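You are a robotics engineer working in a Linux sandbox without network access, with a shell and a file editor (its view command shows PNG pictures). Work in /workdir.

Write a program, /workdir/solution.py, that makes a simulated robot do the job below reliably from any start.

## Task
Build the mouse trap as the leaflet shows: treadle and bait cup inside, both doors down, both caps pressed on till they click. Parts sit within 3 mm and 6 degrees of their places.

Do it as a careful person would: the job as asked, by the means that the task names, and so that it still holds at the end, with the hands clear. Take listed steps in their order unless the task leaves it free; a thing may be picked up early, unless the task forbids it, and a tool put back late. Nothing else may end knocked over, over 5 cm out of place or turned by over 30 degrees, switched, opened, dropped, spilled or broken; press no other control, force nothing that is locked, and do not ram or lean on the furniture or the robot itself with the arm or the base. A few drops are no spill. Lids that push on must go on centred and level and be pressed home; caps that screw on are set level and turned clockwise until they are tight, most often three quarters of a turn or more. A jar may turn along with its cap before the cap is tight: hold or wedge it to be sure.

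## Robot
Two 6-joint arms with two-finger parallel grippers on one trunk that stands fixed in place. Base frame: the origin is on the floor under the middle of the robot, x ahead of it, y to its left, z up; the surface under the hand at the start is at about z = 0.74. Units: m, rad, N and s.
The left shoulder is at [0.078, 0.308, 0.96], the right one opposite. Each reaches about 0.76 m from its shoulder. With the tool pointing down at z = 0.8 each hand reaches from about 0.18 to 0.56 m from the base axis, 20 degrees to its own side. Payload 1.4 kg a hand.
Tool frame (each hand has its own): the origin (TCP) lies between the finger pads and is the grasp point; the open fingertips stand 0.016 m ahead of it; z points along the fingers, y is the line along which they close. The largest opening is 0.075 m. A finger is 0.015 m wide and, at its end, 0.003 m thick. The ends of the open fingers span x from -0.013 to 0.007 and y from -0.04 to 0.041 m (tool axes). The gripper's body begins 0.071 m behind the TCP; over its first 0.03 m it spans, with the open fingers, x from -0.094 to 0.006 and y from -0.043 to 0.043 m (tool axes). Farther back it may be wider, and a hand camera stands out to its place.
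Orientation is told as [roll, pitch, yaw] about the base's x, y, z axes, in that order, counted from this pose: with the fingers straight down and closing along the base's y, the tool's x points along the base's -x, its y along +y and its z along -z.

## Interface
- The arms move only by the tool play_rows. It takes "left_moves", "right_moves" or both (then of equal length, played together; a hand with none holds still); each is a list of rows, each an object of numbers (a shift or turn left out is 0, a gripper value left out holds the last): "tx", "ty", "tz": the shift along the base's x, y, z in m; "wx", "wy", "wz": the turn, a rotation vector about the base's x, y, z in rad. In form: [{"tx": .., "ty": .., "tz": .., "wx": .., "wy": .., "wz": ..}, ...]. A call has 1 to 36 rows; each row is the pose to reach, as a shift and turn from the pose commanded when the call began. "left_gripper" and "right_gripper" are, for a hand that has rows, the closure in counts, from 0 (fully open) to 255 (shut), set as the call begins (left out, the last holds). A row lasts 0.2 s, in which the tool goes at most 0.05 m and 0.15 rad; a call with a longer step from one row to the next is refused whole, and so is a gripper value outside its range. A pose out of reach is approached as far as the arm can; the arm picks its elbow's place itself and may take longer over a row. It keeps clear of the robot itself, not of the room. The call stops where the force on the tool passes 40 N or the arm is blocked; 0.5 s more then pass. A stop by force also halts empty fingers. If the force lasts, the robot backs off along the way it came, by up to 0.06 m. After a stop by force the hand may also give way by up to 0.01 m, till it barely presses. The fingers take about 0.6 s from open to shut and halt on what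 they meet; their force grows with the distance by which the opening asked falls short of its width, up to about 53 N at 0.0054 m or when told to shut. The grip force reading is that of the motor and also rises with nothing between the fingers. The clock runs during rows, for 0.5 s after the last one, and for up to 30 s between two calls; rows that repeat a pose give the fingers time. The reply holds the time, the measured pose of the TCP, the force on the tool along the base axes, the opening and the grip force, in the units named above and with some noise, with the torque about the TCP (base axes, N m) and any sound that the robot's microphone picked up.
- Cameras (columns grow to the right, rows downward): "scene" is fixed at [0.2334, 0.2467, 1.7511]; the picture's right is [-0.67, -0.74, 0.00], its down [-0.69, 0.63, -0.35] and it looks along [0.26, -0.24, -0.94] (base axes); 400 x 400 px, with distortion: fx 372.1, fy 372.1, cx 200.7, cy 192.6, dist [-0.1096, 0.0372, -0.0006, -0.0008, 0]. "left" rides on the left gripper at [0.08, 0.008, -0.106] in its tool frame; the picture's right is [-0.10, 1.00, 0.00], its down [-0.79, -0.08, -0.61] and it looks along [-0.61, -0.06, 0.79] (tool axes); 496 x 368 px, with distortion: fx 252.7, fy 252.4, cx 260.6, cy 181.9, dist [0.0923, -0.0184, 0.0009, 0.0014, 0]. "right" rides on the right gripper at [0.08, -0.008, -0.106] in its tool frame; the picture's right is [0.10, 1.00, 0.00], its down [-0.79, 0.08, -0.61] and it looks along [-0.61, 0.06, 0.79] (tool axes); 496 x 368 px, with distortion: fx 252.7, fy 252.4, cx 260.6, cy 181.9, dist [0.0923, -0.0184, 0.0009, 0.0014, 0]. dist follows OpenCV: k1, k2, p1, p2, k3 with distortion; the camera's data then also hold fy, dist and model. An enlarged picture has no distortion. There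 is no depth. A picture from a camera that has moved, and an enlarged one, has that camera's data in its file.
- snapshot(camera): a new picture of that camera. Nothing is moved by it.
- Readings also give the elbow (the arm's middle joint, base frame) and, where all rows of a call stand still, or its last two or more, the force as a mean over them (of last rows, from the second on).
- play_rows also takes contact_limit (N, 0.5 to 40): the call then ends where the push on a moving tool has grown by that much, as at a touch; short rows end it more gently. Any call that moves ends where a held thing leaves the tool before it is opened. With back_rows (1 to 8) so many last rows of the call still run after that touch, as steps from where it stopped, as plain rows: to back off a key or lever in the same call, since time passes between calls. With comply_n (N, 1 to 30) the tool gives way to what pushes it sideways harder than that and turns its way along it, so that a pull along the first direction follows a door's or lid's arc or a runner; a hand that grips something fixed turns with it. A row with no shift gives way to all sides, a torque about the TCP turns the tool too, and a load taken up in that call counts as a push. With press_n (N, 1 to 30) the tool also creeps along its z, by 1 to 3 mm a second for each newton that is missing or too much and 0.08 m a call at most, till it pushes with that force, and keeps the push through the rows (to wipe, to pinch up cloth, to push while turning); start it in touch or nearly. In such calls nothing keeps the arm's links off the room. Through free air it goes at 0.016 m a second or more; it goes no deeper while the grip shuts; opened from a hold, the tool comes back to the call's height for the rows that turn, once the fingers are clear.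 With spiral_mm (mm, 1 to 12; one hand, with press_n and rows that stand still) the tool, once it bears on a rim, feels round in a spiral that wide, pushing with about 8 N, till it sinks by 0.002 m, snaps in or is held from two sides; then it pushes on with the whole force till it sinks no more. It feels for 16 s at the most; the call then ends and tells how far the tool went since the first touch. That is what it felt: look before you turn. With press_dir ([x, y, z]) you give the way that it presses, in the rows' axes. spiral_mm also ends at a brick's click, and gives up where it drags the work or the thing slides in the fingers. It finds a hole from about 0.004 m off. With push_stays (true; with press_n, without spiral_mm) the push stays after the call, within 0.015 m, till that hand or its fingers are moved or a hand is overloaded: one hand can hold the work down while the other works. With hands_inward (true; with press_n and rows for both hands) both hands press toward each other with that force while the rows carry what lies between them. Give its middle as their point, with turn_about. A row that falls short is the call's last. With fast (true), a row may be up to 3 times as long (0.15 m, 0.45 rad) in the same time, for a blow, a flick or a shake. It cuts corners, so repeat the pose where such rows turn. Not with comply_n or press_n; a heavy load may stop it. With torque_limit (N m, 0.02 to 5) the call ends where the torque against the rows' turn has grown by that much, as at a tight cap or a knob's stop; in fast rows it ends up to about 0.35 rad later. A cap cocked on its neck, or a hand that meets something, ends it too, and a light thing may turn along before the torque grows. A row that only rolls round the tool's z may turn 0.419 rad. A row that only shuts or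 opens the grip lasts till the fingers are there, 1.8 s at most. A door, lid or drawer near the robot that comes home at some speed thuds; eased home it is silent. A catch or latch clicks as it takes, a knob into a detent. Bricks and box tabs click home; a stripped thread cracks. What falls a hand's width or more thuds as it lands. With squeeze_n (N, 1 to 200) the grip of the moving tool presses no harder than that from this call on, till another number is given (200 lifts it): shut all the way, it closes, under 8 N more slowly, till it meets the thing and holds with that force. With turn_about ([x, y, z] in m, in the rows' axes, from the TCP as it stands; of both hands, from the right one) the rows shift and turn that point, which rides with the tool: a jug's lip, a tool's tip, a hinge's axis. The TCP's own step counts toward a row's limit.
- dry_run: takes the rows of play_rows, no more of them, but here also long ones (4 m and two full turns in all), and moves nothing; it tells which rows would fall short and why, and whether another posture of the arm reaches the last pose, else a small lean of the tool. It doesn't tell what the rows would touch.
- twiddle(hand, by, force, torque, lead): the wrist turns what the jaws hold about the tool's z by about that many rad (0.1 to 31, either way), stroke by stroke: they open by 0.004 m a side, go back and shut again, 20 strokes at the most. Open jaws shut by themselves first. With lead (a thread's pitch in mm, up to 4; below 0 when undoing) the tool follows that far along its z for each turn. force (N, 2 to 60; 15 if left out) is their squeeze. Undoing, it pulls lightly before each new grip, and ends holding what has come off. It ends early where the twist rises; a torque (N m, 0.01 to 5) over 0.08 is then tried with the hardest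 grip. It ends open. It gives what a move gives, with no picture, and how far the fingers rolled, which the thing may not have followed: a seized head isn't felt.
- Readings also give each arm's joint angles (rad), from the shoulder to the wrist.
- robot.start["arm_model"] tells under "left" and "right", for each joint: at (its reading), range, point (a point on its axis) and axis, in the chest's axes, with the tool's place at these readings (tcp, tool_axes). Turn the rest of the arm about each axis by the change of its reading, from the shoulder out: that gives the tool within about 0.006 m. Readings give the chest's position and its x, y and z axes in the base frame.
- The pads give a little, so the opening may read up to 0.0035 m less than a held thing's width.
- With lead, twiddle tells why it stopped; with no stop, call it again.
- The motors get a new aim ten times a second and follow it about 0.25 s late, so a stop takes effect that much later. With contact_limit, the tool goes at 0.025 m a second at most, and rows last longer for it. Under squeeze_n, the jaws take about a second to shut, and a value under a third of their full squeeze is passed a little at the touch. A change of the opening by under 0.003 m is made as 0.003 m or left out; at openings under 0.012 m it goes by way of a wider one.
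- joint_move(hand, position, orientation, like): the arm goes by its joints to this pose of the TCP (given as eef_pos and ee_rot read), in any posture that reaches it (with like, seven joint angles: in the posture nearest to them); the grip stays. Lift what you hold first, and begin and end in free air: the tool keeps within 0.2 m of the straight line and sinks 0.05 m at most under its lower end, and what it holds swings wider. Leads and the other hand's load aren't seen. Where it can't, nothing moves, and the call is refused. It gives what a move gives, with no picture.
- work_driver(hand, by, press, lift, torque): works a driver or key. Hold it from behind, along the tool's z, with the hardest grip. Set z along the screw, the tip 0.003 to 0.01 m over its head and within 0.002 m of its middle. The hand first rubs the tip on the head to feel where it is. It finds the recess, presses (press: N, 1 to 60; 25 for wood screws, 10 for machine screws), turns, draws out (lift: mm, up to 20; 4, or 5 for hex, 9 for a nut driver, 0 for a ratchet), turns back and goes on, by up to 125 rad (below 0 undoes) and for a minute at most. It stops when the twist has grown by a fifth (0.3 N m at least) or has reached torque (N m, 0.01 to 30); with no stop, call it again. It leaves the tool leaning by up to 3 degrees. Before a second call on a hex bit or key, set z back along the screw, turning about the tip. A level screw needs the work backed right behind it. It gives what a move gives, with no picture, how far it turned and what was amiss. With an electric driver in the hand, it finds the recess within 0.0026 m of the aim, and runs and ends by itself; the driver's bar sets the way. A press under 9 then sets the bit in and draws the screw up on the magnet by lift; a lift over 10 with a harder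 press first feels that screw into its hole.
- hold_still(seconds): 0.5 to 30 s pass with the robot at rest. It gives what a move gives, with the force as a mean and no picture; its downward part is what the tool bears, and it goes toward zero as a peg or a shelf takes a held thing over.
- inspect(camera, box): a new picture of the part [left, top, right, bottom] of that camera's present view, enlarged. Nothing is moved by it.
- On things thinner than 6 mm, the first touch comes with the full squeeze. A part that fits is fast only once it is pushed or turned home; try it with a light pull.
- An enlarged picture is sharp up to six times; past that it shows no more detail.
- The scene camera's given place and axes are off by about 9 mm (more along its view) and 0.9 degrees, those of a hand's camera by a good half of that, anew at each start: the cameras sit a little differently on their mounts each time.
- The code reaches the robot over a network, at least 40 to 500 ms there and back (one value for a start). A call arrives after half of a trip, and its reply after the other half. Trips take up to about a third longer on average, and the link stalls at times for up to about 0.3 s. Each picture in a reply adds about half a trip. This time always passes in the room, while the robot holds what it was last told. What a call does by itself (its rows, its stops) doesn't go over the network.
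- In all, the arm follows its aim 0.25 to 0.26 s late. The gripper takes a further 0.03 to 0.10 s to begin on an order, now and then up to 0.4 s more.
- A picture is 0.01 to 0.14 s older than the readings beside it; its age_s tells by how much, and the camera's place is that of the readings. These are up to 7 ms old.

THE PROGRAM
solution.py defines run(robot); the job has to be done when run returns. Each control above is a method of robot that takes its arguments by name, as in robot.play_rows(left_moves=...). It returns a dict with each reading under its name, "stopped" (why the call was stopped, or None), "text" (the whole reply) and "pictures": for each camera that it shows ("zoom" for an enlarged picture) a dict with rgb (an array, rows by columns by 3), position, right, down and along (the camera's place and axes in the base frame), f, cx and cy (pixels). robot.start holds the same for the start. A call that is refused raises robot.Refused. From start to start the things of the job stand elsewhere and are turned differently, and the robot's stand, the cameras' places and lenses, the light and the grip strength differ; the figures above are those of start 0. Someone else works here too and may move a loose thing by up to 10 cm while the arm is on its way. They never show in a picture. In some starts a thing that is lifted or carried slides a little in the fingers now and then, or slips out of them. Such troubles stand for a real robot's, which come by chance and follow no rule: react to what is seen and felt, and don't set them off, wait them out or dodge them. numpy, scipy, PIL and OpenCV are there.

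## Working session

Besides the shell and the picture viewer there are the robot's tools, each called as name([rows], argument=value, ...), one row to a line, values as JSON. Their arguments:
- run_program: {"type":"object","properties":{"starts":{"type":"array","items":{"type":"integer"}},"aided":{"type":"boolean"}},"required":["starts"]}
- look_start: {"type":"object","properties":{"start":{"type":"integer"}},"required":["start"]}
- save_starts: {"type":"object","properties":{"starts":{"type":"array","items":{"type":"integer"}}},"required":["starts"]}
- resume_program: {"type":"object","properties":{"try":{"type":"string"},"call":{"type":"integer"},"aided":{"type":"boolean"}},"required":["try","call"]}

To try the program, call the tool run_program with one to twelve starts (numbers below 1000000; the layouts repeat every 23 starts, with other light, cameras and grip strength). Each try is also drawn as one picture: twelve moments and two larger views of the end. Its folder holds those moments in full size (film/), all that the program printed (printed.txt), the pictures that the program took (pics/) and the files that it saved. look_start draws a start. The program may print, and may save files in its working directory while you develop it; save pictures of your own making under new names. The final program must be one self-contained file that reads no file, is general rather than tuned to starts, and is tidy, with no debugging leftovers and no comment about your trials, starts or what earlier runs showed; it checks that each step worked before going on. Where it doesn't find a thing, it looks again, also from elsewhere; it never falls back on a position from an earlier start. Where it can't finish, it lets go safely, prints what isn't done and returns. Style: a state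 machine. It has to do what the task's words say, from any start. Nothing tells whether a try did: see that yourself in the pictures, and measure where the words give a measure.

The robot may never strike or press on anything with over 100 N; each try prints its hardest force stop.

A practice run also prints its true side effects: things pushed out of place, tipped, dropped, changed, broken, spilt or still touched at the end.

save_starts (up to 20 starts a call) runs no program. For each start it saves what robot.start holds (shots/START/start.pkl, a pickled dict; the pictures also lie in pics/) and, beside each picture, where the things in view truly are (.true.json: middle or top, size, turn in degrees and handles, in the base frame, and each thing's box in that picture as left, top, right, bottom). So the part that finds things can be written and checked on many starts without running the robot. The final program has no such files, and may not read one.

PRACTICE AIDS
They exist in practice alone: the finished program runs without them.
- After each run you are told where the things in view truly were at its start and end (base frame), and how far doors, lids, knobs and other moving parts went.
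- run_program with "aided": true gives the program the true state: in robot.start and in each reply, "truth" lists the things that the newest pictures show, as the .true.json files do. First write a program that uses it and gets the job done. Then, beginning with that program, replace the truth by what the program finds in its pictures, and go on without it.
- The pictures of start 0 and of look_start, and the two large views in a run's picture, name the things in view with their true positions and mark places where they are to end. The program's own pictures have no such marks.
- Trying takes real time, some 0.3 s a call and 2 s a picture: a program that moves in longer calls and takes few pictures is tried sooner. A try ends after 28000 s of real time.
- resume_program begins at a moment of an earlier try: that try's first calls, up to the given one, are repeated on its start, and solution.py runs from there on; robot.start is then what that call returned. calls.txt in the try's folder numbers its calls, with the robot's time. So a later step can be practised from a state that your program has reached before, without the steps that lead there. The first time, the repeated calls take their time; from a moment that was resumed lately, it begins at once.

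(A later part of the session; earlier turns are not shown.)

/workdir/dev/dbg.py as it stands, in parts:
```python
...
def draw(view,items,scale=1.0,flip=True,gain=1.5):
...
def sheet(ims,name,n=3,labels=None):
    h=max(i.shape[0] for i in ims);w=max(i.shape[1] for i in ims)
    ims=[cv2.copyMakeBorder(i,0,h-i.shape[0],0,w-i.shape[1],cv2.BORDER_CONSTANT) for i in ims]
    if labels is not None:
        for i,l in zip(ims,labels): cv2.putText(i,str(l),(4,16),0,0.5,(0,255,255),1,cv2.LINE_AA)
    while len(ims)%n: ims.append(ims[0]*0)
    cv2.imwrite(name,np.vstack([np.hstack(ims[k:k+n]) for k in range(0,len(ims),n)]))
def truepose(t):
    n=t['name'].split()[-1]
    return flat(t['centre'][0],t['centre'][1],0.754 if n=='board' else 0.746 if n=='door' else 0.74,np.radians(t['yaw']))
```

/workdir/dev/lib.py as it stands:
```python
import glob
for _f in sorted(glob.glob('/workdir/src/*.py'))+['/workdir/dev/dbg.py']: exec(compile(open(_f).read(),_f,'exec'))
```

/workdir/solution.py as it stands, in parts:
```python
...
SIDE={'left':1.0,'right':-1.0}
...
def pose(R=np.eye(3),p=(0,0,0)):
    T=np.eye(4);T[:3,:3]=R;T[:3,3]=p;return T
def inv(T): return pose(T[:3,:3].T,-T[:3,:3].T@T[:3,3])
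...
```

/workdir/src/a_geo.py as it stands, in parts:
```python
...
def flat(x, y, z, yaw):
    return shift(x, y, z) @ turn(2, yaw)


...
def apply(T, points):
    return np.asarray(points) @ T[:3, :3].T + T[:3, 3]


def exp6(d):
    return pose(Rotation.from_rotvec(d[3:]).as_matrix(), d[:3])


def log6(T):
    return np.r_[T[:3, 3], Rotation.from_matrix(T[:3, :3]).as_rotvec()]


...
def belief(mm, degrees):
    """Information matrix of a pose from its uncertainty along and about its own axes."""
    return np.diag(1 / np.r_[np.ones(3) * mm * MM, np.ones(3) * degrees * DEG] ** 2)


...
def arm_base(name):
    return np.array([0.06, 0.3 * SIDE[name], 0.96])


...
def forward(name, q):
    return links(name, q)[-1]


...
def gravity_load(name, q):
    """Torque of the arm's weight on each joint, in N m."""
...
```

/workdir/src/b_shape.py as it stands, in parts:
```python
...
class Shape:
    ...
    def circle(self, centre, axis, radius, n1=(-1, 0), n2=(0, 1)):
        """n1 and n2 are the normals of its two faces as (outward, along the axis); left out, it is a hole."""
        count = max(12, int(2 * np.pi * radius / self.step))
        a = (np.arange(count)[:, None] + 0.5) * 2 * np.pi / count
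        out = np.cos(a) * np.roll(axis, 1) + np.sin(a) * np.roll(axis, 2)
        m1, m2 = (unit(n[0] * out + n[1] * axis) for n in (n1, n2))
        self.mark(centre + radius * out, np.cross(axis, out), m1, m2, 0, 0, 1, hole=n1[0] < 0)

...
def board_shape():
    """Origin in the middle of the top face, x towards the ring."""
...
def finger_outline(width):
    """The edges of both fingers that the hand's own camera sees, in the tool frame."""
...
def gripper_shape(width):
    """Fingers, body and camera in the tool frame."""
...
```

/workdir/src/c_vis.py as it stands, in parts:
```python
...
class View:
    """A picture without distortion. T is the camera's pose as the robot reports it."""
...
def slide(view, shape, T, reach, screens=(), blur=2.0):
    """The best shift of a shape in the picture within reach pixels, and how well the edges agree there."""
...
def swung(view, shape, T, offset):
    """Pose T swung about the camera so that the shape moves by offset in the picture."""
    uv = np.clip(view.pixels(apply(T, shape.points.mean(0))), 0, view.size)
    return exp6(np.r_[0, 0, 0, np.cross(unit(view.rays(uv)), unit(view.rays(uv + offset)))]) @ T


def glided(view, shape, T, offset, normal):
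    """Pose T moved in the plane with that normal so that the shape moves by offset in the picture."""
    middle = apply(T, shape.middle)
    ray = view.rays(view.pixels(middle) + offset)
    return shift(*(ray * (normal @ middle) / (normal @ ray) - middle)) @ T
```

View /workdir/start0/pics/000_scene.png

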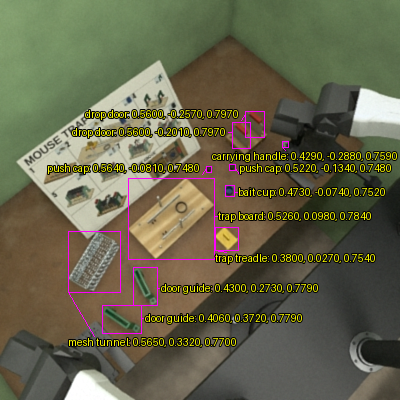

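```bash
cd /workdir && cat shots/0/pics/*scene.true.json | python -c "
import json,sys
d=json.load(sys.stdin)
print(type(d))
for t in (d if isinstance(d,list) else d.get('things',d)): print(t)
"; cat runs/006_start0/printed.txt | tail -40; ls runs/006_start0 shots/0/pics; cat dev/old/expbase.py
```

```text
<class 'dict'>
{'name': 'trap board', 'centre': [0.526, 0.098, 0.784], 'size': [0.22, 0.116, 0.088], 'yaw': -89.0, 'tilt': 0, 'foot_top_z': [0.74, 0.827], 'box': [128, 178, 214, 259]}
{'name': 'trap treadle', 'centre': [0.38, 0.027, 0.754], 'size': [0.052, 0.044, 0.028], 'yaw': 2.0, 'tilt': 0, 'foot_top_z': [0.74, 0.768], 'box': [215, 227, 238, 250]}
{'name': 'bait cup', 'centre': [0.473, -0.074, 0.752], 'size': [0.024, 0.024, 0.024], 'yaw': -75.0, 'tilt': 0, 'foot_top_z': [0.74, 0.764], 'box': [225, 185, 234, 196]}
{'name': 'mesh tunnel', 'centre': [0.565, 0.332, 0.77], 'size': [0.14, 0.056, 0.06], 'yaw': -70.0, 'tilt': 0, 'foot_top_z': [0.74, 0.8], 'box': [68, 231, 120, 292]}
{'name': 'carrying handle', 'centre': [0.429, -0.288, 0.759], 'size': [0.018, 0.106, 0.039], 'yaw': -121.0, 'tilt': 0, 'foot_top_z': [0.74, 0.778], 'box': [282, 141, 288, 147]}
{'name': 'door guide', 'centre': [0.406, 0.372, 0.779], 'size': [0.016, 0.104, 0.078], 'yaw': -74.0, 'tilt': 0, 'foot_top_z': [0.74, 0.818], 'box': [102, 305, 141, 333]}
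{'name': 'drop door', 'centre': [0.56, -0.201, 0.797], 'size': [0.012, 0.062, 0.102], 'yaw': -90.0, 'tilt': 1, 'foot_top_z': [0.746, 0.848], 'box': [232, 122, 250, 148]}
{'name': 'door guide', 'centre': [0.43, 0.273, 0.779], 'size': [0.016, 0.104, 0.078], 'yaw': -104.0, 'tilt': 0, 'foot_top_z': [0.74, 0.818], 'box': [133, 267, 157, 305]}
{'name': 'drop door', 'centre': [0.56, -0.257, 0.797], 'size': [0.012, 0.062, 0.102], 'yaw': -90.0, 'tilt': 1, 'foot_top_z': [0.746, 0.848], 'box': [245, 111, 264, 137]}
{'name': 'push cap', 'centre': [0.522, -0.134, 0.748], 'size': [0.015, 0.015, 0.016], 'yaw': 14.0, 'tilt': 0, 'foot_top_z': [0.74, 0.756], 'box': [229, 164, 235, 170]}
{'name': 'push cap', 'centre': [0.564, -0.081, 0.748], 'size': [0.015, 0.015, 0.016], 'yaw': 81.0, 'tilt': 0, 'foot_top_z': [0.74, 0.756], 'box': [206, 166, 211, 172]}
runs/006_start0:
calls.txt
film
film.png
log.pkl
pics
printed.txt
solution.py

shots/0/pics:
000_left.json
000_left.png
000_left.true.json
000_right.json
000_right.png
000_right.true.json
000_scene.json
000_scene.png
000_scene.true.json
import time,pickle,cv2
LOG=[]
class X:
    def __init__(s,robot):
        s.robot=robot;s.r=robot.start;s.tr={}
        for t in robot.start.get('truth',[]): s.tr.setdefault(t['name'].split()[-1],[]).append(t)
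    def call(s,name,tag=None,**k):
        r=getattr(s.robot,name)(**k)
        if 'time' in r: s.r=r
        LOG.append((name,k,r,tag,s.r));return r
    def jm(s,h,T):
        try: return s.call('joint_move',hand=h,position=T[:3,3].tolist(),orientation=rpy(T).tolist())
        except s.robot.Refused as e: print('refused',e)
    def ok(s,h,T):
        q=ik(h,T);return q is not None and (q>LO+0.05).all() and (q<HI-0.03).all()
    def zoom(s,cam,box,tag): return s.call('inspect',tag,camera=cam,box=box)
    def grip(s,h,v,**k): return s.call('play_rows',**{h+'_moves':[{}]*4,h+'_gripper':v},**k)
    def save(s): pickle.dump([('start',None,s.robot.start,None,s.robot.start)]+LOG,open('log.pkl','wb'))
```

```bash
cd /workdir && ls runs/004_start0/pics runs/003_start8/pics | head -40; cat > dev/lay.py <<'E'
exec(open('/workdir/dev/lib.py').read())
import json
def things(s):
    out={}
    for c in ('scene','left','right'):
        d=json.load(open(f'/workdir/shots/{s}/pics/000_{c}.true.json'))
        for t in d['things']:
            out[(t['name'],tuple(t['centre']))]=t
    return list(out.values())
if __name__=='__main__':
  ims=[]
  for s in range(23):
    im=np.full((400,250,3),255,np.uint8)
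    px=lambda p:(int((0.8-p[1])*250),int((0.95-p[0])*250))
    im=np.full((250,400,3),255,np.uint8)
    for h in SIDE:
        b=arm_base(h)
        for r in (0.5,0.6): cv2.circle(im,px(b),int(r*250),(200,200,200),1)
    for t in things(s):
        T=flat(*t['centre'],np.radians(t['yaw']));a,b=np.array(t['size'][:2])/2
        P=apply(T,[(a,b,0),(a,-b,0),(-a,-b,0),(-a,b,0)])
        col={'board':(0,120,200),'treadle':(0,200,200),'cup':(255,0,0),'tunnel':(120,120,120),'handle':(200,0,200),'guide':(0,160,0),'door':(0,0,255),'cap':(0,0,0)}[t['name'].split()[-1]]
        cv2.polylines(im,[np.array([px(p) for p in P])],True,col,1)
    cv2.rectangle(im,(0,0),(399,249),(0,0,0));cv2.putText(im,str(s),(4,16),0,0.5,(0,0,0))
    ims.append(im)
  sheet(ims,'/workdir/dev/lay.png',4)
E
python dev/lay.py
```

```text
runs/003_start8/pics:
000_left.json
000_left.png
000_right.json
000_right.png
000_scene.json
000_scene.png
001_zoom.json
001_zoom.png
002_zoom.json
002_zoom.png
003_zoom.json
003_zoom.png
004_zoom.json
004_zoom.png
005_zoom.json
005_zoom.png
006_zoom.json
006_zoom.png
007_zoom.json
007_zoom.png
008_zoom.json
008_zoom.png
009_zoom.json
009_zoom.png
010_zoom.json
010_zoom.png
011_zoom.json
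011_zoom.png
012_zoom.json
012_zoom.png

runs/004_start0/pics:
000_left.json
000_left.png
000_right.json
000_right.png
000_scene.json
000_scene.png
002_left.jsonTraceback (most recent call last):
  File "/workdir/dev/lay.py", line 22, in <module>
    col={'board':(0,120,200),'treadle':(0,200,200),'cup':(255,0,0),'tunnel':(120,120,120),'handle':(200,0,200),'guide':(0,160,0),'door':(0,0,255),'cap':(0,0,0)}[t['name'].split()[-1]]
        ~~~~~~~~~~~~~~~~~~~~~~~~~~~~~~~~~~~~~~~~~~~~~~~~~~~~~~~~~~~~~~~~~~~~~~~~~~~~~~~~~~~~~~~~~~~~~~~~~~~~~~~~~~~~~~~~~~~~~~~~~~~~~~~~~~~~~~~~~~~~~~~~~~~~~~~~^^^^^^^^^^^^^^^^^^^^^^^
KeyError: 'leaflet'
```

View /workdir/dev/lay.png

```text
The path /workdir/dev/lay.png does not exist. Please provide a valid path.
```

```bash
cd /workdir && sed -i "s/'cap':(0,0,0)}\[/'cap':(0,0,0),'leaflet':(0,255,0)}[/" dev/lay.py && python dev/lay.py && python - <<'E'
import sys;sys.path.insert(0,'dev')
from lay import *
for s in range(23):
    print(s,[(t['name'],t['centre'],t['size'],t['yaw'],t['tilt']) for t in things(s) if 'leaf' in t['name'] or 'board' in t['name']])
E
```

```text
0 [('trap board', [0.526, 0.098, 0.784], [0.22, 0.116, 0.088], -89.0, 0)]
1 [('trap board', [0.51, 0.072, 0.784], [0.22, 0.116, 0.088], 82.0, 0)]
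2 [('trap board', [0.494, 0.038, 0.784], [0.22, 0.116, 0.088], -93.0, 0)]
3 [('trap board', [0.565, 0.14, 0.784], [0.22, 0.116, 0.088], 91.0, 0)]
4 [('trap board', [0.436, -0.109, 0.784], [0.22, 0.116, 0.088], 84.0, 0)]
5 [('trap board', [0.538, 0.047, 0.784], [0.22, 0.116, 0.088], -73.0, 0)]
6 [('trap board', [0.54, 0.148, 0.784], [0.22, 0.116, 0.088], -90.0, 0)]
7 [('trap board', [0.459, -0.323, 0.784], [0.22, 0.116, 0.088], -139.0, 0), ('mouse trap leaflet', [0.669, -0.379, 0.873], [0.42, 0.193, 0.265], -132.0, 0)]
8 [('trap board', [0.527, 0.133, 0.784], [0.22, 0.116, 0.088], 61.0, 0)]
9 [('trap board', [0.548, 0.205, 0.784], [0.22, 0.116, 0.088], 10.0, 0)]
10 [('trap board', [0.422, -0.182, 0.784], [0.22, 0.116, 0.088], 20.0, 0), ('mouse trap leaflet', [0.632, -0.344, 0.873], [0.42, 0.193, 0.265], -135.0, 0)]
11 [('trap board', [0.52, 0.208, 0.784], [0.22, 0.116, 0.088], 62.0, 0)]
12 [('trap board', [0.524, 0.052, 0.784], [0.22, 0.116, 0.088], -55.0, 0)]
13 [('trap board', [0.523, 0.127, 0.784], [0.22, 0.116, 0.088], 117.0, 0)]
14 [('trap board', [0.534, 0.135, 0.784], [0.22, 0.116, 0.088], -84.0, 0)]
15 [('trap board', [0.452, 0.211, 0.784], [0.22, 0.116, 0.088], 109.0, 0), ('mouse trap leaflet', [0.694, 0.15, 0.873], [0.42, 0.193, 0.265], -90.0, 0)]
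16 [('trap board', [0.517, 0.141, 0.784], [0.22, 0.116, 0.088], 99.0, 0)]
17 [('trap board', [0.539, 0.027, 0.784], [0.22, 0.116, 0.088], -98.0, 0)]
18 [('trap board', [0.576, -0.16, 0.784], [0.22, 0.116, 0.088], 58.0, 0), ('mouse trap leaflet', [0.66, -0.377, 0.873], [0.42, 0.193, 0.265], -134.0, 0)]
19 [('trap board', [0.482, 0.179, 0.784], [0.22, 0.116, 0.088], 56.0, 0)]
20 [('trap board', [0.496, 0.094, 0.784], [0.22, 0.116, 0.088], -71.0, 0)]
21 [('trap board', [0.546, 0.154, 0.784], [0.22, 0.116, 0.088], 1.0, 0)]
22 [('trap board', [0.502, 0.118, 0.784], [0.22, 0.116, 0.088], 101.0, 0)]
```

View /workdir/dev/lay.png

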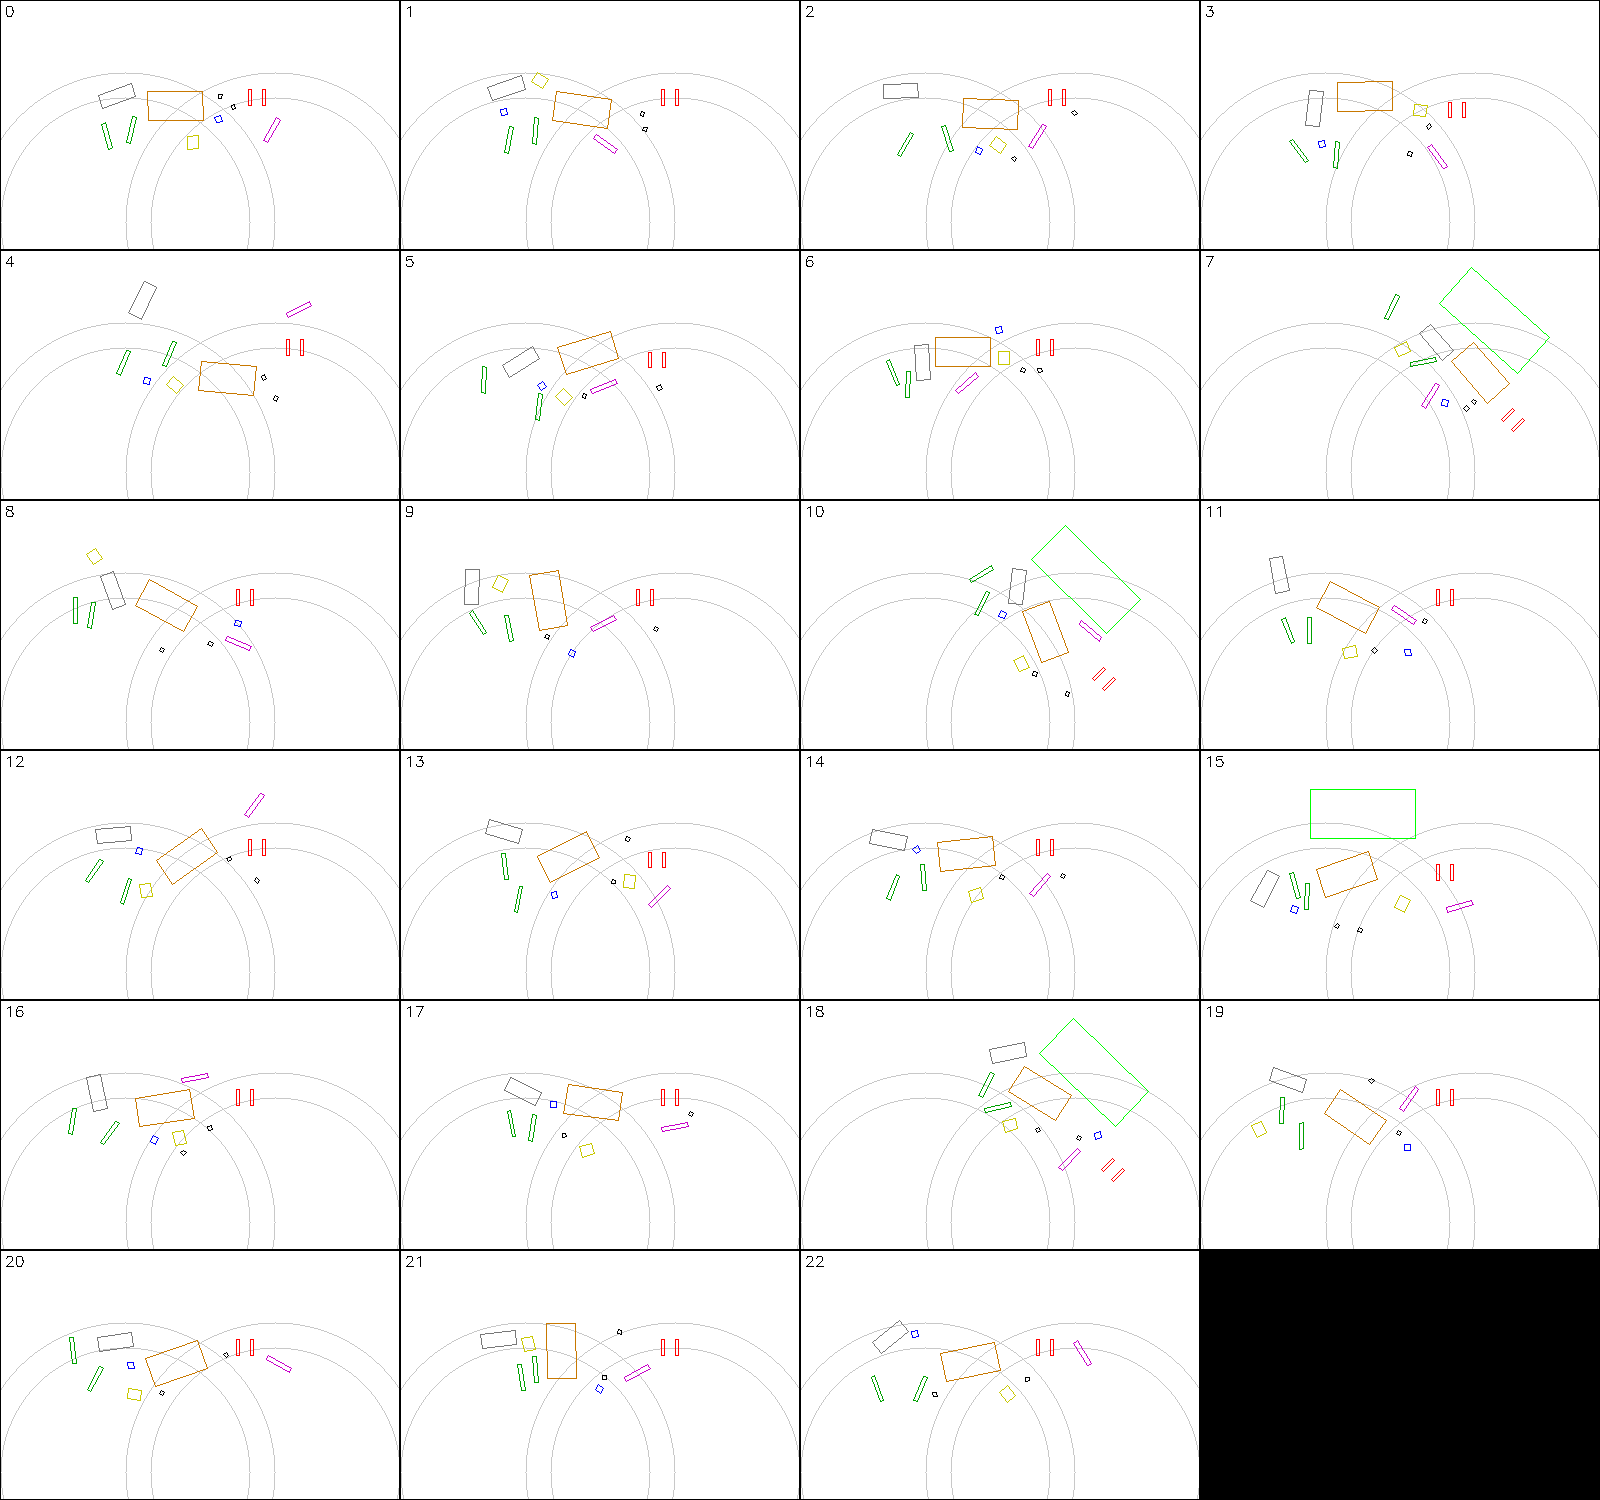

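```bash
cd /workdir && df -h . | tail -1; du -sh runs; python - <<'E'
import pickle,numpy as np
L=pickle.load(open('runs/006_start0/log.pkl','rb'))
for n,k,r,tag,last in L[:8]:
    print(n,k,{a:(b if a!='pictures' else {c:{x:y for x,y in p.items() if x!='rgb'} for c,p in b.items()}) for a,b in r.items() if a not in('text','truth','arm_model')} if n!='start' else '')
    if n!='start':print(r['text'][:900]);print('--')
    if n=='inspect':break
E
head -12 runs/006_start0/calls.txt; ls runs/006_start0/pics | head -12
```

```text
/dev/vda        252G  1.7G   80G   3% /
293M	runs
start None 
joint_move {'hand': 'left', 'position': [0.2, 0.5, 0.97], 'orientation': [0.0, 0.0, 0.6000000000000001]} {'stopped': None, 'time': 1.1, 'left_eef_pos': [0.2005, 0.5007, 0.9704], 'left_ee_rot': [0.005, 0.002, 0.599], 'left_ft_force': [0.1, 0.2, 0.1], 'left_wrist_torque': [0.0, -0.02, -0.02], 'left_width': 0.075, 'left_finger_force': 0.1, 'left_joint angles': [-0.902, 0.056, 0.0, 1.808, 1.278, 1.576, -0.304], 'left_elbow': [0.0811, 0.3269, 1.2241], 'right_eef_pos': [0.295, -0.1578, 0.9825], 'right_ee_rot': [0.007, -0.003, 0.002], 'right_ft_force': [-1.0, -0.7, -0.1], 'right_wrist_torque': [-0.01, 0.04, 0.02], 'right_width': 0.075, 'right_finger_force': 0.2, 'right_joint angles': [0.469, 0.15, 0.0, 1.655, 1.332, 1.567, 0.468], 'right_elbow': [0.113, -0.2731, 1.221], 'chest position': [0.0, -0.0, 0.9602], 'chest axes': [[1.0, 0.0001, 0.0], [-0.0001, 1.0, 0.0], [0.0, 0.0, 1.0]], 'pictures': {}}
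time: 1.1
left_eef_pos: [0.2005, 0.5007, 0.9704]
left_ee_rot: [0.005, 0.002, 0.599]
left_ft_force: [0.1, 0.2, 0.1]
left_wrist_torque: [0.0, -0.02, -0.02]
left_width: 0.075
left_finger_force: 0.1
left_joint angles: [-0.902, 0.056, 0.0, 1.808, 1.278, 1.576, -0.304]
left_elbow: [0.0811, 0.3269, 1.2241]
right_eef_pos: [0.295, -0.1578, 0.9825]
right_ee_rot: [0.007, -0.003, 0.002]
right_ft_force: [-1.0, -0.7, -0.1]
right_wrist_torque: [-0.01, 0.04, 0.02]
right_width: 0.075
right_finger_force: 0.2
right_joint angles: [0.469, 0.15, 0.0, 1.655, 1.332, 1.567, 0.468]
right_elbow: [0.113, -0.2731, 1.221]
chest position: [0.0, -0.0, 0.9602]
chest axes: [[1.0, 0.0001, 0.0], [-0.0001, 1.0, 0.0], [0.0, 0.0, 1.0]]
--
joint_move {'hand': 'right', 'position': [0.2, -0.5, 0.97], 'orientation': [0.0, 0.0, -0.6000000000000001]} {'stopped': 'stopped (right hand): the force on the tool passed its limit at 40 N (the readings are from after the stop); the commanded pose is now the measured one', 'time': 2.8, 'left_eef_pos': [0.2004, 0.5007, 0.9705], 'left_ee_rot': [0.005, 0.002, 0.599], 'left_ft_force': [-0.5, -0.8, 0.9], 'left_wrist_torque': [-0.01, 0.02, -0.01], 'left_width': 0.075, 'left_finger_force': 0.1, 'left_joint angles': [-0.904, 0.056, 0.0, 1.806, 1.279, 1.576, -0.305], 'left_elbow': [0.0811, 0.3269, 1.2241], 'right_eef_pos': [0.2875, -0.413, 0.9756], 'right_ee_rot': [0.026, -0.023, -0.375], 'right_ft_force': [1.0, 0.9, -0.1], 'right_wrist_torque': [0.0, -0.02, 0.05], 'right_width': 0.07, 'right_finger_force': 0.0, 'right_joint angles': [-0.464, 0.08, 0.0, 1.756, 1.286, 1.543, -0.089], 'right_elbow': [0.0971, -0.318, 1.223], 'chest position': [0.0, -0.0, 0.9602], 'chest axes': [[1.0, -0.0001, 0.0], [0.0001, 1.0, 0.0], [0.0, 0.0, 1.0]], 'stops so far': '1, the hardest at 40 N', 'stopped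 (right hand)': 'the force on the tool passed its limit at 40 N (the readings are from after the stop); the commanded pose is now the measured one', 'pictures': {}}
time: 2.8
left_eef_pos: [0.2004, 0.5007, 0.9705]
left_ee_rot: [0.005, 0.002, 0.599]
left_ft_force: [-0.5, -0.8, 0.9]
left_wrist_torque: [-0.01, 0.02, -0.01]
left_width: 0.075
left_finger_force: 0.1
left_joint angles: [-0.904, 0.056, 0.0, 1.806, 1.279, 1.576, -0.305]
left_elbow: [0.0811, 0.3269, 1.2241]
right_eef_pos: [0.2875, -0.413, 0.9756]
right_ee_rot: [0.026, -0.023, -0.375]
right_ft_force: [1.0, 0.9, -0.1]
right_wrist_torque: [0.0, -0.02, 0.05]
right_width: 0.07
right_finger_force: 0.0
right_joint angles: [-0.464, 0.08, 0.0, 1.756, 1.286, 1.543, -0.089]
right_elbow: [0.0971, -0.318, 1.223]
chest position: [0.0, -0.0, 0.9602]
chest axes: [[1.0, -0.0001, 0.0], [0.0001, 1.0, 0.0], [0.0, 0.0, 1.0]]
stops so far: 1, the hardest at 40 N
stopped (right hand): the force on the tool passed its limit at 40 N (the readings are from after the stop); the commanded pose is now the measured one
--
joint_move {'hand': 'left', 'position': [0.33, 0.12, 0.95], 'orientation': [0.0, -0.19999999999999973, 0.0]} {'stopped': None, 'time': 4.6, 'left_eef_pos': [0.3301, 0.1196, 0.9502], 'left_ee_rot': [0.0, -0.201, -0.003], 'left_ft_force': [-0.2, 0.8, -0.8], 'left_wrist_torque': [-0.02, 0.03, 0.01], 'left_width': 0.075, 'left_finger_force': 0.0, 'left_joint angles': [0.572, 0.188, 0.0, 1.717, 1.065, 1.679, 0.559], 'left_elbow': [0.1189, 0.262, 1.2188], 'right_eef_pos': [0.2872, -0.4145, 0.9758], 'right_ee_rot': [0.016, -0.022, -0.377], 'right_ft_force': [0.5, 1.0, 0.9], 'right_wrist_torque': [0.06, 0.01, 0.04], 'right_width': 0.07, 'right_finger_force': 0.0, 'right_joint angles': [-0.464, 0.08, 0.0, 1.756, 1.285, 1.552, -0.087],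 'right_elbow': [0.0971, -0.318, 1.223], 'chest position': [0.0, -0.0001, 0.9602], 'chest axes': [[1.0, -0.0001, 0.0], [0.0001, 1.0, 0.0], [0.0, 0.0, 1.0]], 'stops so far': '1, the hardest at 40 N', 'pictures': {}}
time: 4.6
left_eef_pos: [0.3301, 0.1196, 0.9502]
left_ee_rot: [0.0, -0.201, -0.003]
left_ft_force: [-0.2, 0.8, -0.8]
left_wrist_torque: [-0.02, 0.03, 0.01]
left_width: 0.075
left_finger_force: 0.0
left_joint angles: [0.572, 0.188, 0.0, 1.717, 1.065, 1.679, 0.559]
left_elbow: [0.1189, 0.262, 1.2188]
right_eef_pos: [0.2872, -0.4145, 0.9758]
right_ee_rot: [0.016, -0.022, -0.377]
right_ft_force: [0.5, 1.0, 0.9]
right_wrist_torque: [0.06, 0.01, 0.04]
right_width: 0.07
right_finger_force: 0.0
right_joint angles: [-0.464, 0.08, 0.0, 1.756, 1.285, 1.552, -0.087]
right_elbow: [0.0971, -0.318, 1.223]
chest position: [0.0, -0.0001, 0.9602]
chest axes: [[1.0, -0.0001, 0.0], [0.0001, 1.0, 0.0], [0.0, 0.0, 1.0]]
stops so far: 1, the hardest at 40 N
--
joint_move {'hand': 'left', 'position': [0.3983684759251914, 0.07224616823690423, 0.8915327690175707], 'orientation': [0.0, -0.5603709570607482, 0.040193523980872836]} {'stopped': None, 'time': 5.6, 'left_eef_pos': [0.3982, 0.0718, 0.8927], 'left_ee_rot': [0.002, -0.557, 0.033], 'left_ft_force': [-0.5, 1.0, 0.0], 'left_wrist_torque': [-0.01, 0.01, 0.0], 'left_width': 0.075, 'left_finger_force': 0.1, 'left_joint angles': [0.675, 0.309, 0.0, 1.857, 0.536, 1.922, 0.628], 'left_elbow': [0.1379, 0.237, 1.212], 'right_eef_pos': [0.2872, -0.4146, 0.9758], 'right_ee_rot': [0.016, -0.022, -0.377], 'right_ft_force': [-0.3, 0.5, -0.2], 'right_wrist_torque': [0.01, -0.02, 0.01], 'right_width': 0.07, 'right_finger_force': 0.1, 'right_joint angles': [-0.464, 0.08, 0.0, 1.756, 1.285, 1.552, -0.087], 'right_elbow': [0.0971, -0.318, 1.223], 'chest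 position': [0.0, -0.0, 0.9602], 'chest axes': [[1.0, 0.0, 0.0], [0.0, 1.0, 0.0], [0.0, 0.0, 1.0]], 'stops so far': '1, the hardest at 40 N', 'pictures': {}}
time: 5.6
left_eef_pos: [0.3982, 0.0718, 0.8927]
left_ee_rot: [0.002, -0.557, 0.033]
left_ft_force: [-0.5, 1.0, 0.0]
left_wrist_torque: [-0.01, 0.01, 0.0]
left_width: 0.075
left_finger_force: 0.1
left_joint angles: [0.675, 0.309, 0.0, 1.857, 0.536, 1.922, 0.628]
left_elbow: [0.1379, 0.237, 1.212]
right_eef_pos: [0.2872, -0.4146, 0.9758]
right_ee_rot: [0.016, -0.022, -0.377]
right_ft_force: [-0.3, 0.5, -0.2]
right_wrist_torque: [0.01, -0.02, 0.01]
right_width: 0.07
right_finger_force: 0.1
right_joint angles: [-0.464, 0.08, 0.0, 1.756, 1.285, 1.552, -0.087]
right_elbow: [0.0971, -0.318, 1.223]
chest position: [0.0, -0.0, 0.9602]
chest axes: [[1.0, 0.0, 0.0], [0.0, 1.0, 0.0], [0.0, 0.0, 1.0]]
stops so far: 1, the hardest at 40 N
--
hold_still {'seconds': 0.5} {'stopped': None, 'time': 6.7, 'left_eef_pos': [0.398, 0.0717, 0.8923], 'left_ee_rot': [0.002, -0.555, 0.031], 'left_ft_force': [-0.3, 0.2, 0.1], 'left_mean force': [-0.46, 0.62, 0.15], 'left_wrist_torque': [0.03, 0.02, -0.03], 'left_width': 0.075, 'left_finger_force': 0.1, 'left_joint angles': [0.675, 0.309, 0.0, 1.857, 0.536, 1.922, 0.628], 'left_elbow': [0.138, 0.2369, 1.2109], 'right_eef_pos': [0.2872, -0.4145, 0.9757], 'right_ee_rot': [0.016, -0.022, -0.377], 'right_ft_force': [-1.0, -0.3, 0.3], 'right_mean force': [-0.26, 0.54, 0.08], 'right_wrist_torque': [0.05, 0.01, -0.02], 'right_width': 0.07, 'right_finger_force': 0.1, 'right_joint angles': [-0.464, 0.08, 0.0, 1.758, 1.285, 1.552, -0.087], 'right_elbow': [0.0971, -0.318, 1.223], 'chest position': [0.0, -0.0, 0.9602], 'chest axes': [[1.0, 0.0, 0.0], [0.0, 1.0, 0.0], [0.0, 0.0, 1.0]], 'stops so far': '1,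 the hardest at 40 N', 'pictures': {}}
time: 6.7
left_eef_pos: [0.398, 0.0717, 0.8923]
left_ee_rot: [0.002, -0.555, 0.031]
left_ft_force: [-0.3, 0.2, 0.1]
left_mean force: [-0.46, 0.62, 0.15]
left_wrist_torque: [0.03, 0.02, -0.03]
left_width: 0.075
left_finger_force: 0.1
left_joint angles: [0.675, 0.309, 0.0, 1.857, 0.536, 1.922, 0.628]
left_elbow: [0.138, 0.2369, 1.2109]
right_eef_pos: [0.2872, -0.4145, 0.9757]
right_ee_rot: [0.016, -0.022, -0.377]
right_ft_force: [-1.0, -0.3, 0.3]
right_mean force: [-0.26, 0.54, 0.08]
right_wrist_torque: [0.05, 0.01, -0.02]
right_width: 0.07
right_finger_force: 0.1
right_joint angles: [-0.464, 0.08, 0.0, 1.758, 1.285, 1.552, -0.087]
right_elbow: [0.0971, -0.318, 1.223]
chest position: [0.0, -0.0, 0.9602]
chest axes: [[1.0, 0.0, 0.0], [0.0, 1.0, 0.0], [0.0, 0.0, 1.0]]
stops so far: 1, the hardest at 40 N
--
inspect {'camera': 'left', 'box': [90, 20, 430, 270]} {'stopped': None, '1.51 times; it has an f, cx and cy of its own': '', 'pictures': {'zoom': {'position': array([0.274 , 0.0744, 0.9409]), 'right': array([0.0498, 0.9974, 0.0525]), 'down': array([ 0.3481, -0.0666,  0.9351]), 'along': array([ 0.9362, -0.0282, -0.3504]), 'f': 381.5, 'cx': 249.3, 'cy': 237.2, 'age_s': 0.05}}}
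1.51 times; it has an f, cx and cy of its own
--
1 1.1 s joint_move
2 2.8 s joint_move
3 4.6 s joint_move
4 5.6 s joint_move
5 6.7 s hold_still
6 6.9 s inspect
7 7.9 s joint_move
8 9.1 s hold_still
9 9.2 s inspect
10 10.5 s joint_move
11 11.6 s hold_still
12 11.8 s inspect
000_left.json
000_left.png
000_right.json
000_right.png
000_scene.json
000_scene.png
007_zoom.json
007_zoom.png
010_zoom.json
010_zoom.png
014_zoom.json
014_zoom.png
```

```bash
cd /workdir && cat > src/d_rig.py <<'E'

# ---------------------------------------------------------------- calibration

def camera_mount(name):
    s = SIDE[name]
    u, _, vt = np.linalg.svd([[-0.0975 * s, -0.787, -0.6092], [0.9952, -0.0771 * s, -0.0596 * s], [0, -0.6121, 0.7908]])
    return pose(u @ vt, (0.08, 0.008 * s, -0.106))


class Calibration:
    """A Kalman filter over each arm's joint offsets, sag and camera mount, the scene camera and the board."""
    ARM, SCENE, BOARD = {"left": 0, "right": 18}, slice(36, 42), slice(42, 48)
    PLAY = np.array([2.5, 1.5, 1.5, 2.0, 2.0, 2.0]) * 1e-3

    def __init__(self, scene):
        arm = np.r_[[0.04] * 6, 0, 0.002, 0.003, 0.006, 0.015, 0, 4 * MM, 4 * MM, 6 * MM, [0.5 * DEG] * 3]
        self.P = np.diag(np.r_[arm, arm, 7 * MM, 7 * MM, 12 * MM, [0.8 * DEG] * 3, np.zeros(6)] ** 2)
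        self.x = np.zeros(48)
        self.x[[7, 8, 9, 10]] = self.x[[25, 26, 27, 28]] = 0.001, 0.003, 0.008, 0.025
        self.given = {"scene": scene, "board": np.eye(4), **{name: camera_mount(name) for name in SIDE}}

    def error(self, name, q):
        x = self.x[self.ARM[name]:]
        return x[:6] + x[6:12] * gravity_load(name, q)

    def mount(self, name):
        return self.given[name] @ exp6(self.x[self.ARM[name]:][12:18])

    def scene(self):
        return self.given["scene"] @ exp6(self.x[self.SCENE])

    def board(self):
        return self.given["board"] @ exp6(self.x[self.BOARD])

    def set_board(self, T, doubt):
        self.given["board"] = T
        self.x[self.BOARD] = self.P[self.BOARD] = self.P[:, self.BOARD] = 0
        self.loosen_board(doubt)

    def loosen_board(self, doubt):
        self.P[self.BOARD, self.BOARD] += np.diag(np.array([1, 1, 0, 0, 0, 8]) * doubt) ** 2

    def expect(self, measure, name=None):
        """A pose that follows from the state, how it changes with the state, and its covariance."""
        T, J = measure(), np.zeros((6, 48))
        for k in np.flatnonzero(np.diag(self.P)):
            self.x[k] += 1e-6
            D = inv(T) @ measure()
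            self.x[k] -= 1e-6
            J[:, k] = D[[0, 1, 2, 2, 0, 1], [3, 3, 3, 1, 2, 0]] / 1e-6
        S = J @ self.P @ J.T + np.linalg.inv(belief(0.15, 0.05))
        if name:
            play = J[:, self.ARM[name]:][:, :6] * self.PLAY
            S += play @ play.T
        return T, J, S

    def absorb(self, expected, match):
        """Takes in a fit that was made with the expected pose and covariance as its prior."""
        T, J, S = expected
        gain = self.P @ J.T @ np.linalg.inv(S)
        self.x += gain @ log6(inv(T) @ match.T)
        self.P -= gain @ (S - np.linalg.inv(match.information)) @ gain.T
        self.P = (self.P + self.P.T) / 2


# ---------------------------------------------------------------- one arm

OPEN = 0.075


class Hand:
    """An arm with its gripper and camera. q and aim are joint angles as read and as commanded."""

    def __init__(self, robot, name, calibration):
        self.robot, self.name, self.calibration = robot, name, calibration
        self.read(robot.start)
        self.aim = self.q.copy()

    def read(self, reply):
        self.q = np.delete(reply[self.name + "_joint angles"], 2)
        self.width = reply[self.name + "_width"]
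        self.force = np.array(reply.get(self.name + "_mean force", reply[self.name + "_ft_force"]))
        self.text = reply.get("text", "")

    def joints(self):
        return self.q + self.calibration.error(self.name, self.q)

    def tool(self):
        return forward(self.name, self.joints())

    def mount(self):
        return self.calibration.mount(self.name)

    def camera(self):
        return self.tool() @ self.mount()

    def reading(self, q):
        """What the joints read when they truly stand at q."""
        return q - self.calibration.error(self.name, q - self.calibration.error(self.name, q))

    def play(self, aims, **options):
        """Commands the joint angles one row after the other; tells whether all rows were played."""
        for k in range(0, len(aims), 36):
            start, rows = forward(self.name, self.aim), []
            for T in forward(self.name, np.array(aims[k:k + 36])):
                step = np.r_[T[:3, 3] - start[:3, 3], Rotation.from_matrix(T[:3, :3] @ start[:3, :3].T).as_rotvec()]
                rows.append(dict(zip(("tx", "ty", "tz", "wx", "wy", "wz"), step.tolist())))
            reply = self.robot.play_rows(**{self.name + "_moves": rows}, **options)
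            self.read(reply)
            self.aim = self.q.copy() if reply["stopped"] else np.array(aims[k:k + 36][-1])
            if reply["stopped"]:
                return False
        return True

    def steps(self, aims, stride):
        """The way through these commanded joint angles, cut into rows that go no farther than stride."""
        rows = [self.aim]
        for aim in aims:
            way = forward(self.name, np.linspace(rows[-1], aim, 13))
            longest = max(max(d / stride, a / min(0.13, 4 * stride)) for d, a in map(gap, way, way[1:]))
            rows += list(np.linspace(rows[-1], aim, int(12 * longest) + 2)[1:])
        return rows[1:]

    def grip(self, width, squeeze=200):
        counts = round(255 * (1 - np.clip(width, 0, OPEN) / OPEN))
        self.play([self.aim] * 7, squeeze_n=squeeze, **{self.name + "_gripper": counts})

    def picture(self, box):
        return View(self.robot.inspect(camera=self.name, box=[int(v) for v in box])["pictures"]["zoom"])
E
cat > dev/hook.py <<'E'

# ======================================================== development hook (not part of the final program)
import pickle as _pk, os as _os, time as _tm, traceback as _tb
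np.set_printoptions(precision=4, suppress=True, linewidth=200)
class _Rec:
    def __init__(s, robot):
        s._r = robot; s.start = robot.start; s.Refused = robot.Refused; s.n = 0; s.truth = robot.start.get('truth')
        s.f = open('log.pks', 'wb'); s._put('start', {}, robot.start)
    def _put(s, name, k, r):
        if isinstance(r, dict):
            r = dict(r); r['pictures'] = {c: {**p, 'rgb': cv2.imencode('.png', p['rgb'], [cv2.IMWRITE_PNG_COMPRESSION, 1])[1].tobytes()} for c, p in r.get('pictures', {}).items()}
        _pk.dump((name, k, r), s.f); s.f.flush()
    def __getattr__(s, name):
        def call(**k):
            s.n += 1; _G['n'] = s.n
            try: r = getattr(s._r, name)(**k)
            except s.Refused as e:
                s._put(name, k, 'refused: ' + str(e)); note('REFUSED', name, e); raise
            s._put(name, k, r)
            if r.get('truth'): s.truth = r['truth']
            if 'time' in r: _G['t'] = r['time']
            if r.get('stopped'): note('STOP', r['stopped'][:110])
            extra = {a: b for a, b in r.items() if not a.startswith(('left_', 'right_', 'chest', 'stop', 'time', 'text', 'pictures', 'truth')) and 'times; it has' not in a}
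            if extra: note('EXTRA', str(extra)[:300])
            return r
        return call
_G = {'n': 0, 't': 0, 'f': None, 'k': 0}
def note(*a):
    if _G['f'] is None: _G['f'] = open('notes.txt', 'w')
    print('[%d %.0fs]' % (_G['n'], _G['t']), *a, file=_G['f'], flush=True)
def mmdeg(T):
    d = log6(T) if np.ndim(T) == 2 else T
    return '(%.2f %.2f %.2f | %.2f %.2f %.2f)' % (*(d[:3] / MM), *(d[3:] / DEG))
_run = run
def run(robot):
    t0 = _tm.process_time()
    try: _run(robot if hasattr(robot, 'replay') else _Rec(robot))
    except Exception:
        note(_tb.format_exc()); print(_tb.format_exc()[-600:])
    print('calls', _G['n'], 'cpu %.0f' % (_tm.process_time() - t0))
E
cat > dev/build.sh <<'E'
#!/bin/bash
# build.sh final | dev | <experiment file>
cd /workdir
case "$1" in
 final) cat src/*.py > solution.py;;
 dev) cat src/*.py dev/hook.py dev/trace.py > solution.py;;
 *) cat src/*.py "$1" dev/hook.py > solution.py;;
esac
python -c "import ast;ast.parse(open('solution.py').read())" && wc -l solution.py
E
chmod +x dev/build.sh
cat >> dev/dbg.py <<'E'
def records(run):
    f=open(os.path.join(run if run.startswith('/') else '/workdir/runs/'+run,'log.pks'),'rb')
    while True:
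        try: name,k,r=pickle.load(f)
        except Exception: return
        if isinstance(r,dict):
            for p in r.get('pictures',{}).values(): p['rgb']=cv2.imdecode(np.frombuffer(p['rgb'],np.uint8),1)
        yield name,k,r
def mmdeg(T):
    d = log6(T) if np.ndim(T) == 2 else T
    return '(%.2f %.2f %.2f | %.2f %.2f %.2f)' % (*(d[:3] / MM), *(d[3:] / DEG))
E
cat > dev/t2.py <<'E'
exec(open('/workdir/dev/lib.py').read())
BOARD=board_shape()
def see_fingers(cal,name,view,width,first):
    shape=finger_outline(width)
    ex=cal.expect(lambda:inv(cal.mount(name)))
    T=ex[0]
    if first:
        off,sc=slide(view,shape,T,50)
        T=glided(view,shape,T,off,Z)
    m=fit([view],shape,T,np.linalg.inv(ex[2]),widths=(8,5,3,2,1.2,1) if first else (3,2,1.2,1),mean=ex[0])
    cal.absorb(ex,m);return m
ims=[]
for st in (0,14,22,17):
    L=pickle.load(open(f'/workdir/runs/006_start{st}/log.pkl','rb'))
    cal=Calibration(np.eye(4));tb=[t for t in L[0][2]['truth'] if 'board' in t['name']][0]
    cal.set_board(truepose(tb),0.01)
    for h in SIDE:
        k=0
        for n,kw,r,tag,last in L[::-1]:
            if tag=='fingerzoom' and kw['camera']==h:
                v=View(r['pictures']['zoom']);m=see_fingers(cal,h,v,last[h+'_width'],k==0);k+=1
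                print(st,h,last[h+'_width'],'q %.2f'%m.quality,mmdeg(cal.x[cal.ARM[h]+12:][:6]))
                if k==2: ims.append(draw(v,[(finger_outline(last[h+'_width']),m.T)]))
        for n,kw,r,tag,last in L:
            if tag=='cal' and kw['camera']==h:
                q=np.delete(last[h+'_joint angles'],2);v=View(r['pictures']['zoom']);t0=time.time()
                ex=cal.expect(lambda:inv(forward(h,q+cal.error(h,q))@cal.mount(h))@cal.board(),h);t1=time.time()
                scr=[(gripper_shape(last[h+'_width']),inv(cal.mount(h)),2*MM)]
                sd=np.sqrt(np.trace(ex[2][:3,:3]))
                off,sc=slide(v,BOARD,ex[0],min(120,10+3*sd*v.f/ex[0][2,3]),scr,3.0)
                m=fit([v],BOARD,swung(v,BOARD,ex[0],off),np.linalg.inv(ex[2]),scr,(8,6,4,2.5,1.5,1,0.8),ex[0])
                d=log6(inv(ex[0])@m.T)
                print('   q %.2f'%m.quality,'sd %.1f'%(sd/MM),mmdeg(d),'chi %.1f'%np.sqrt(d@np.linalg.solve(ex[2],d)),'t %.3f %.3f'%(t1-t0,time.time()-t1))
                if m.quality>0.5: cal.absorb(ex,m)
    print('board',mmdeg(cal.x[cal.BOARD]),cal.x[:12]*1e3,cal.x[18:30]*1e3)
    if st==14: break
sheet(ims,'/workdir/dev/o.png',2)
E
python dev/t2.py
```

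```text
Traceback (most recent call last):
  File "/workdir/dev/t2.py", line 21, in <module>
    v=View(r['pictures']['zoom']);m=see_fingers(cal,h,v,last[h+'_width'],k==0);k+=1
                                    ~~~~~~~~~~~^^^^^^^^^^^^^^^^^^^^^^^^^^^^^^^
  File "/workdir/dev/t2.py", line 9, in see_fingers
    T=glided(view,shape,T,off,Z)
  File "/workdir/src/c_vis.py", line 172, in glided
    middle = apply(T, shape.middle)
                      ^^^^^^^^^^^^
AttributeError: 'Shape' object has no attribute 'middle'
```

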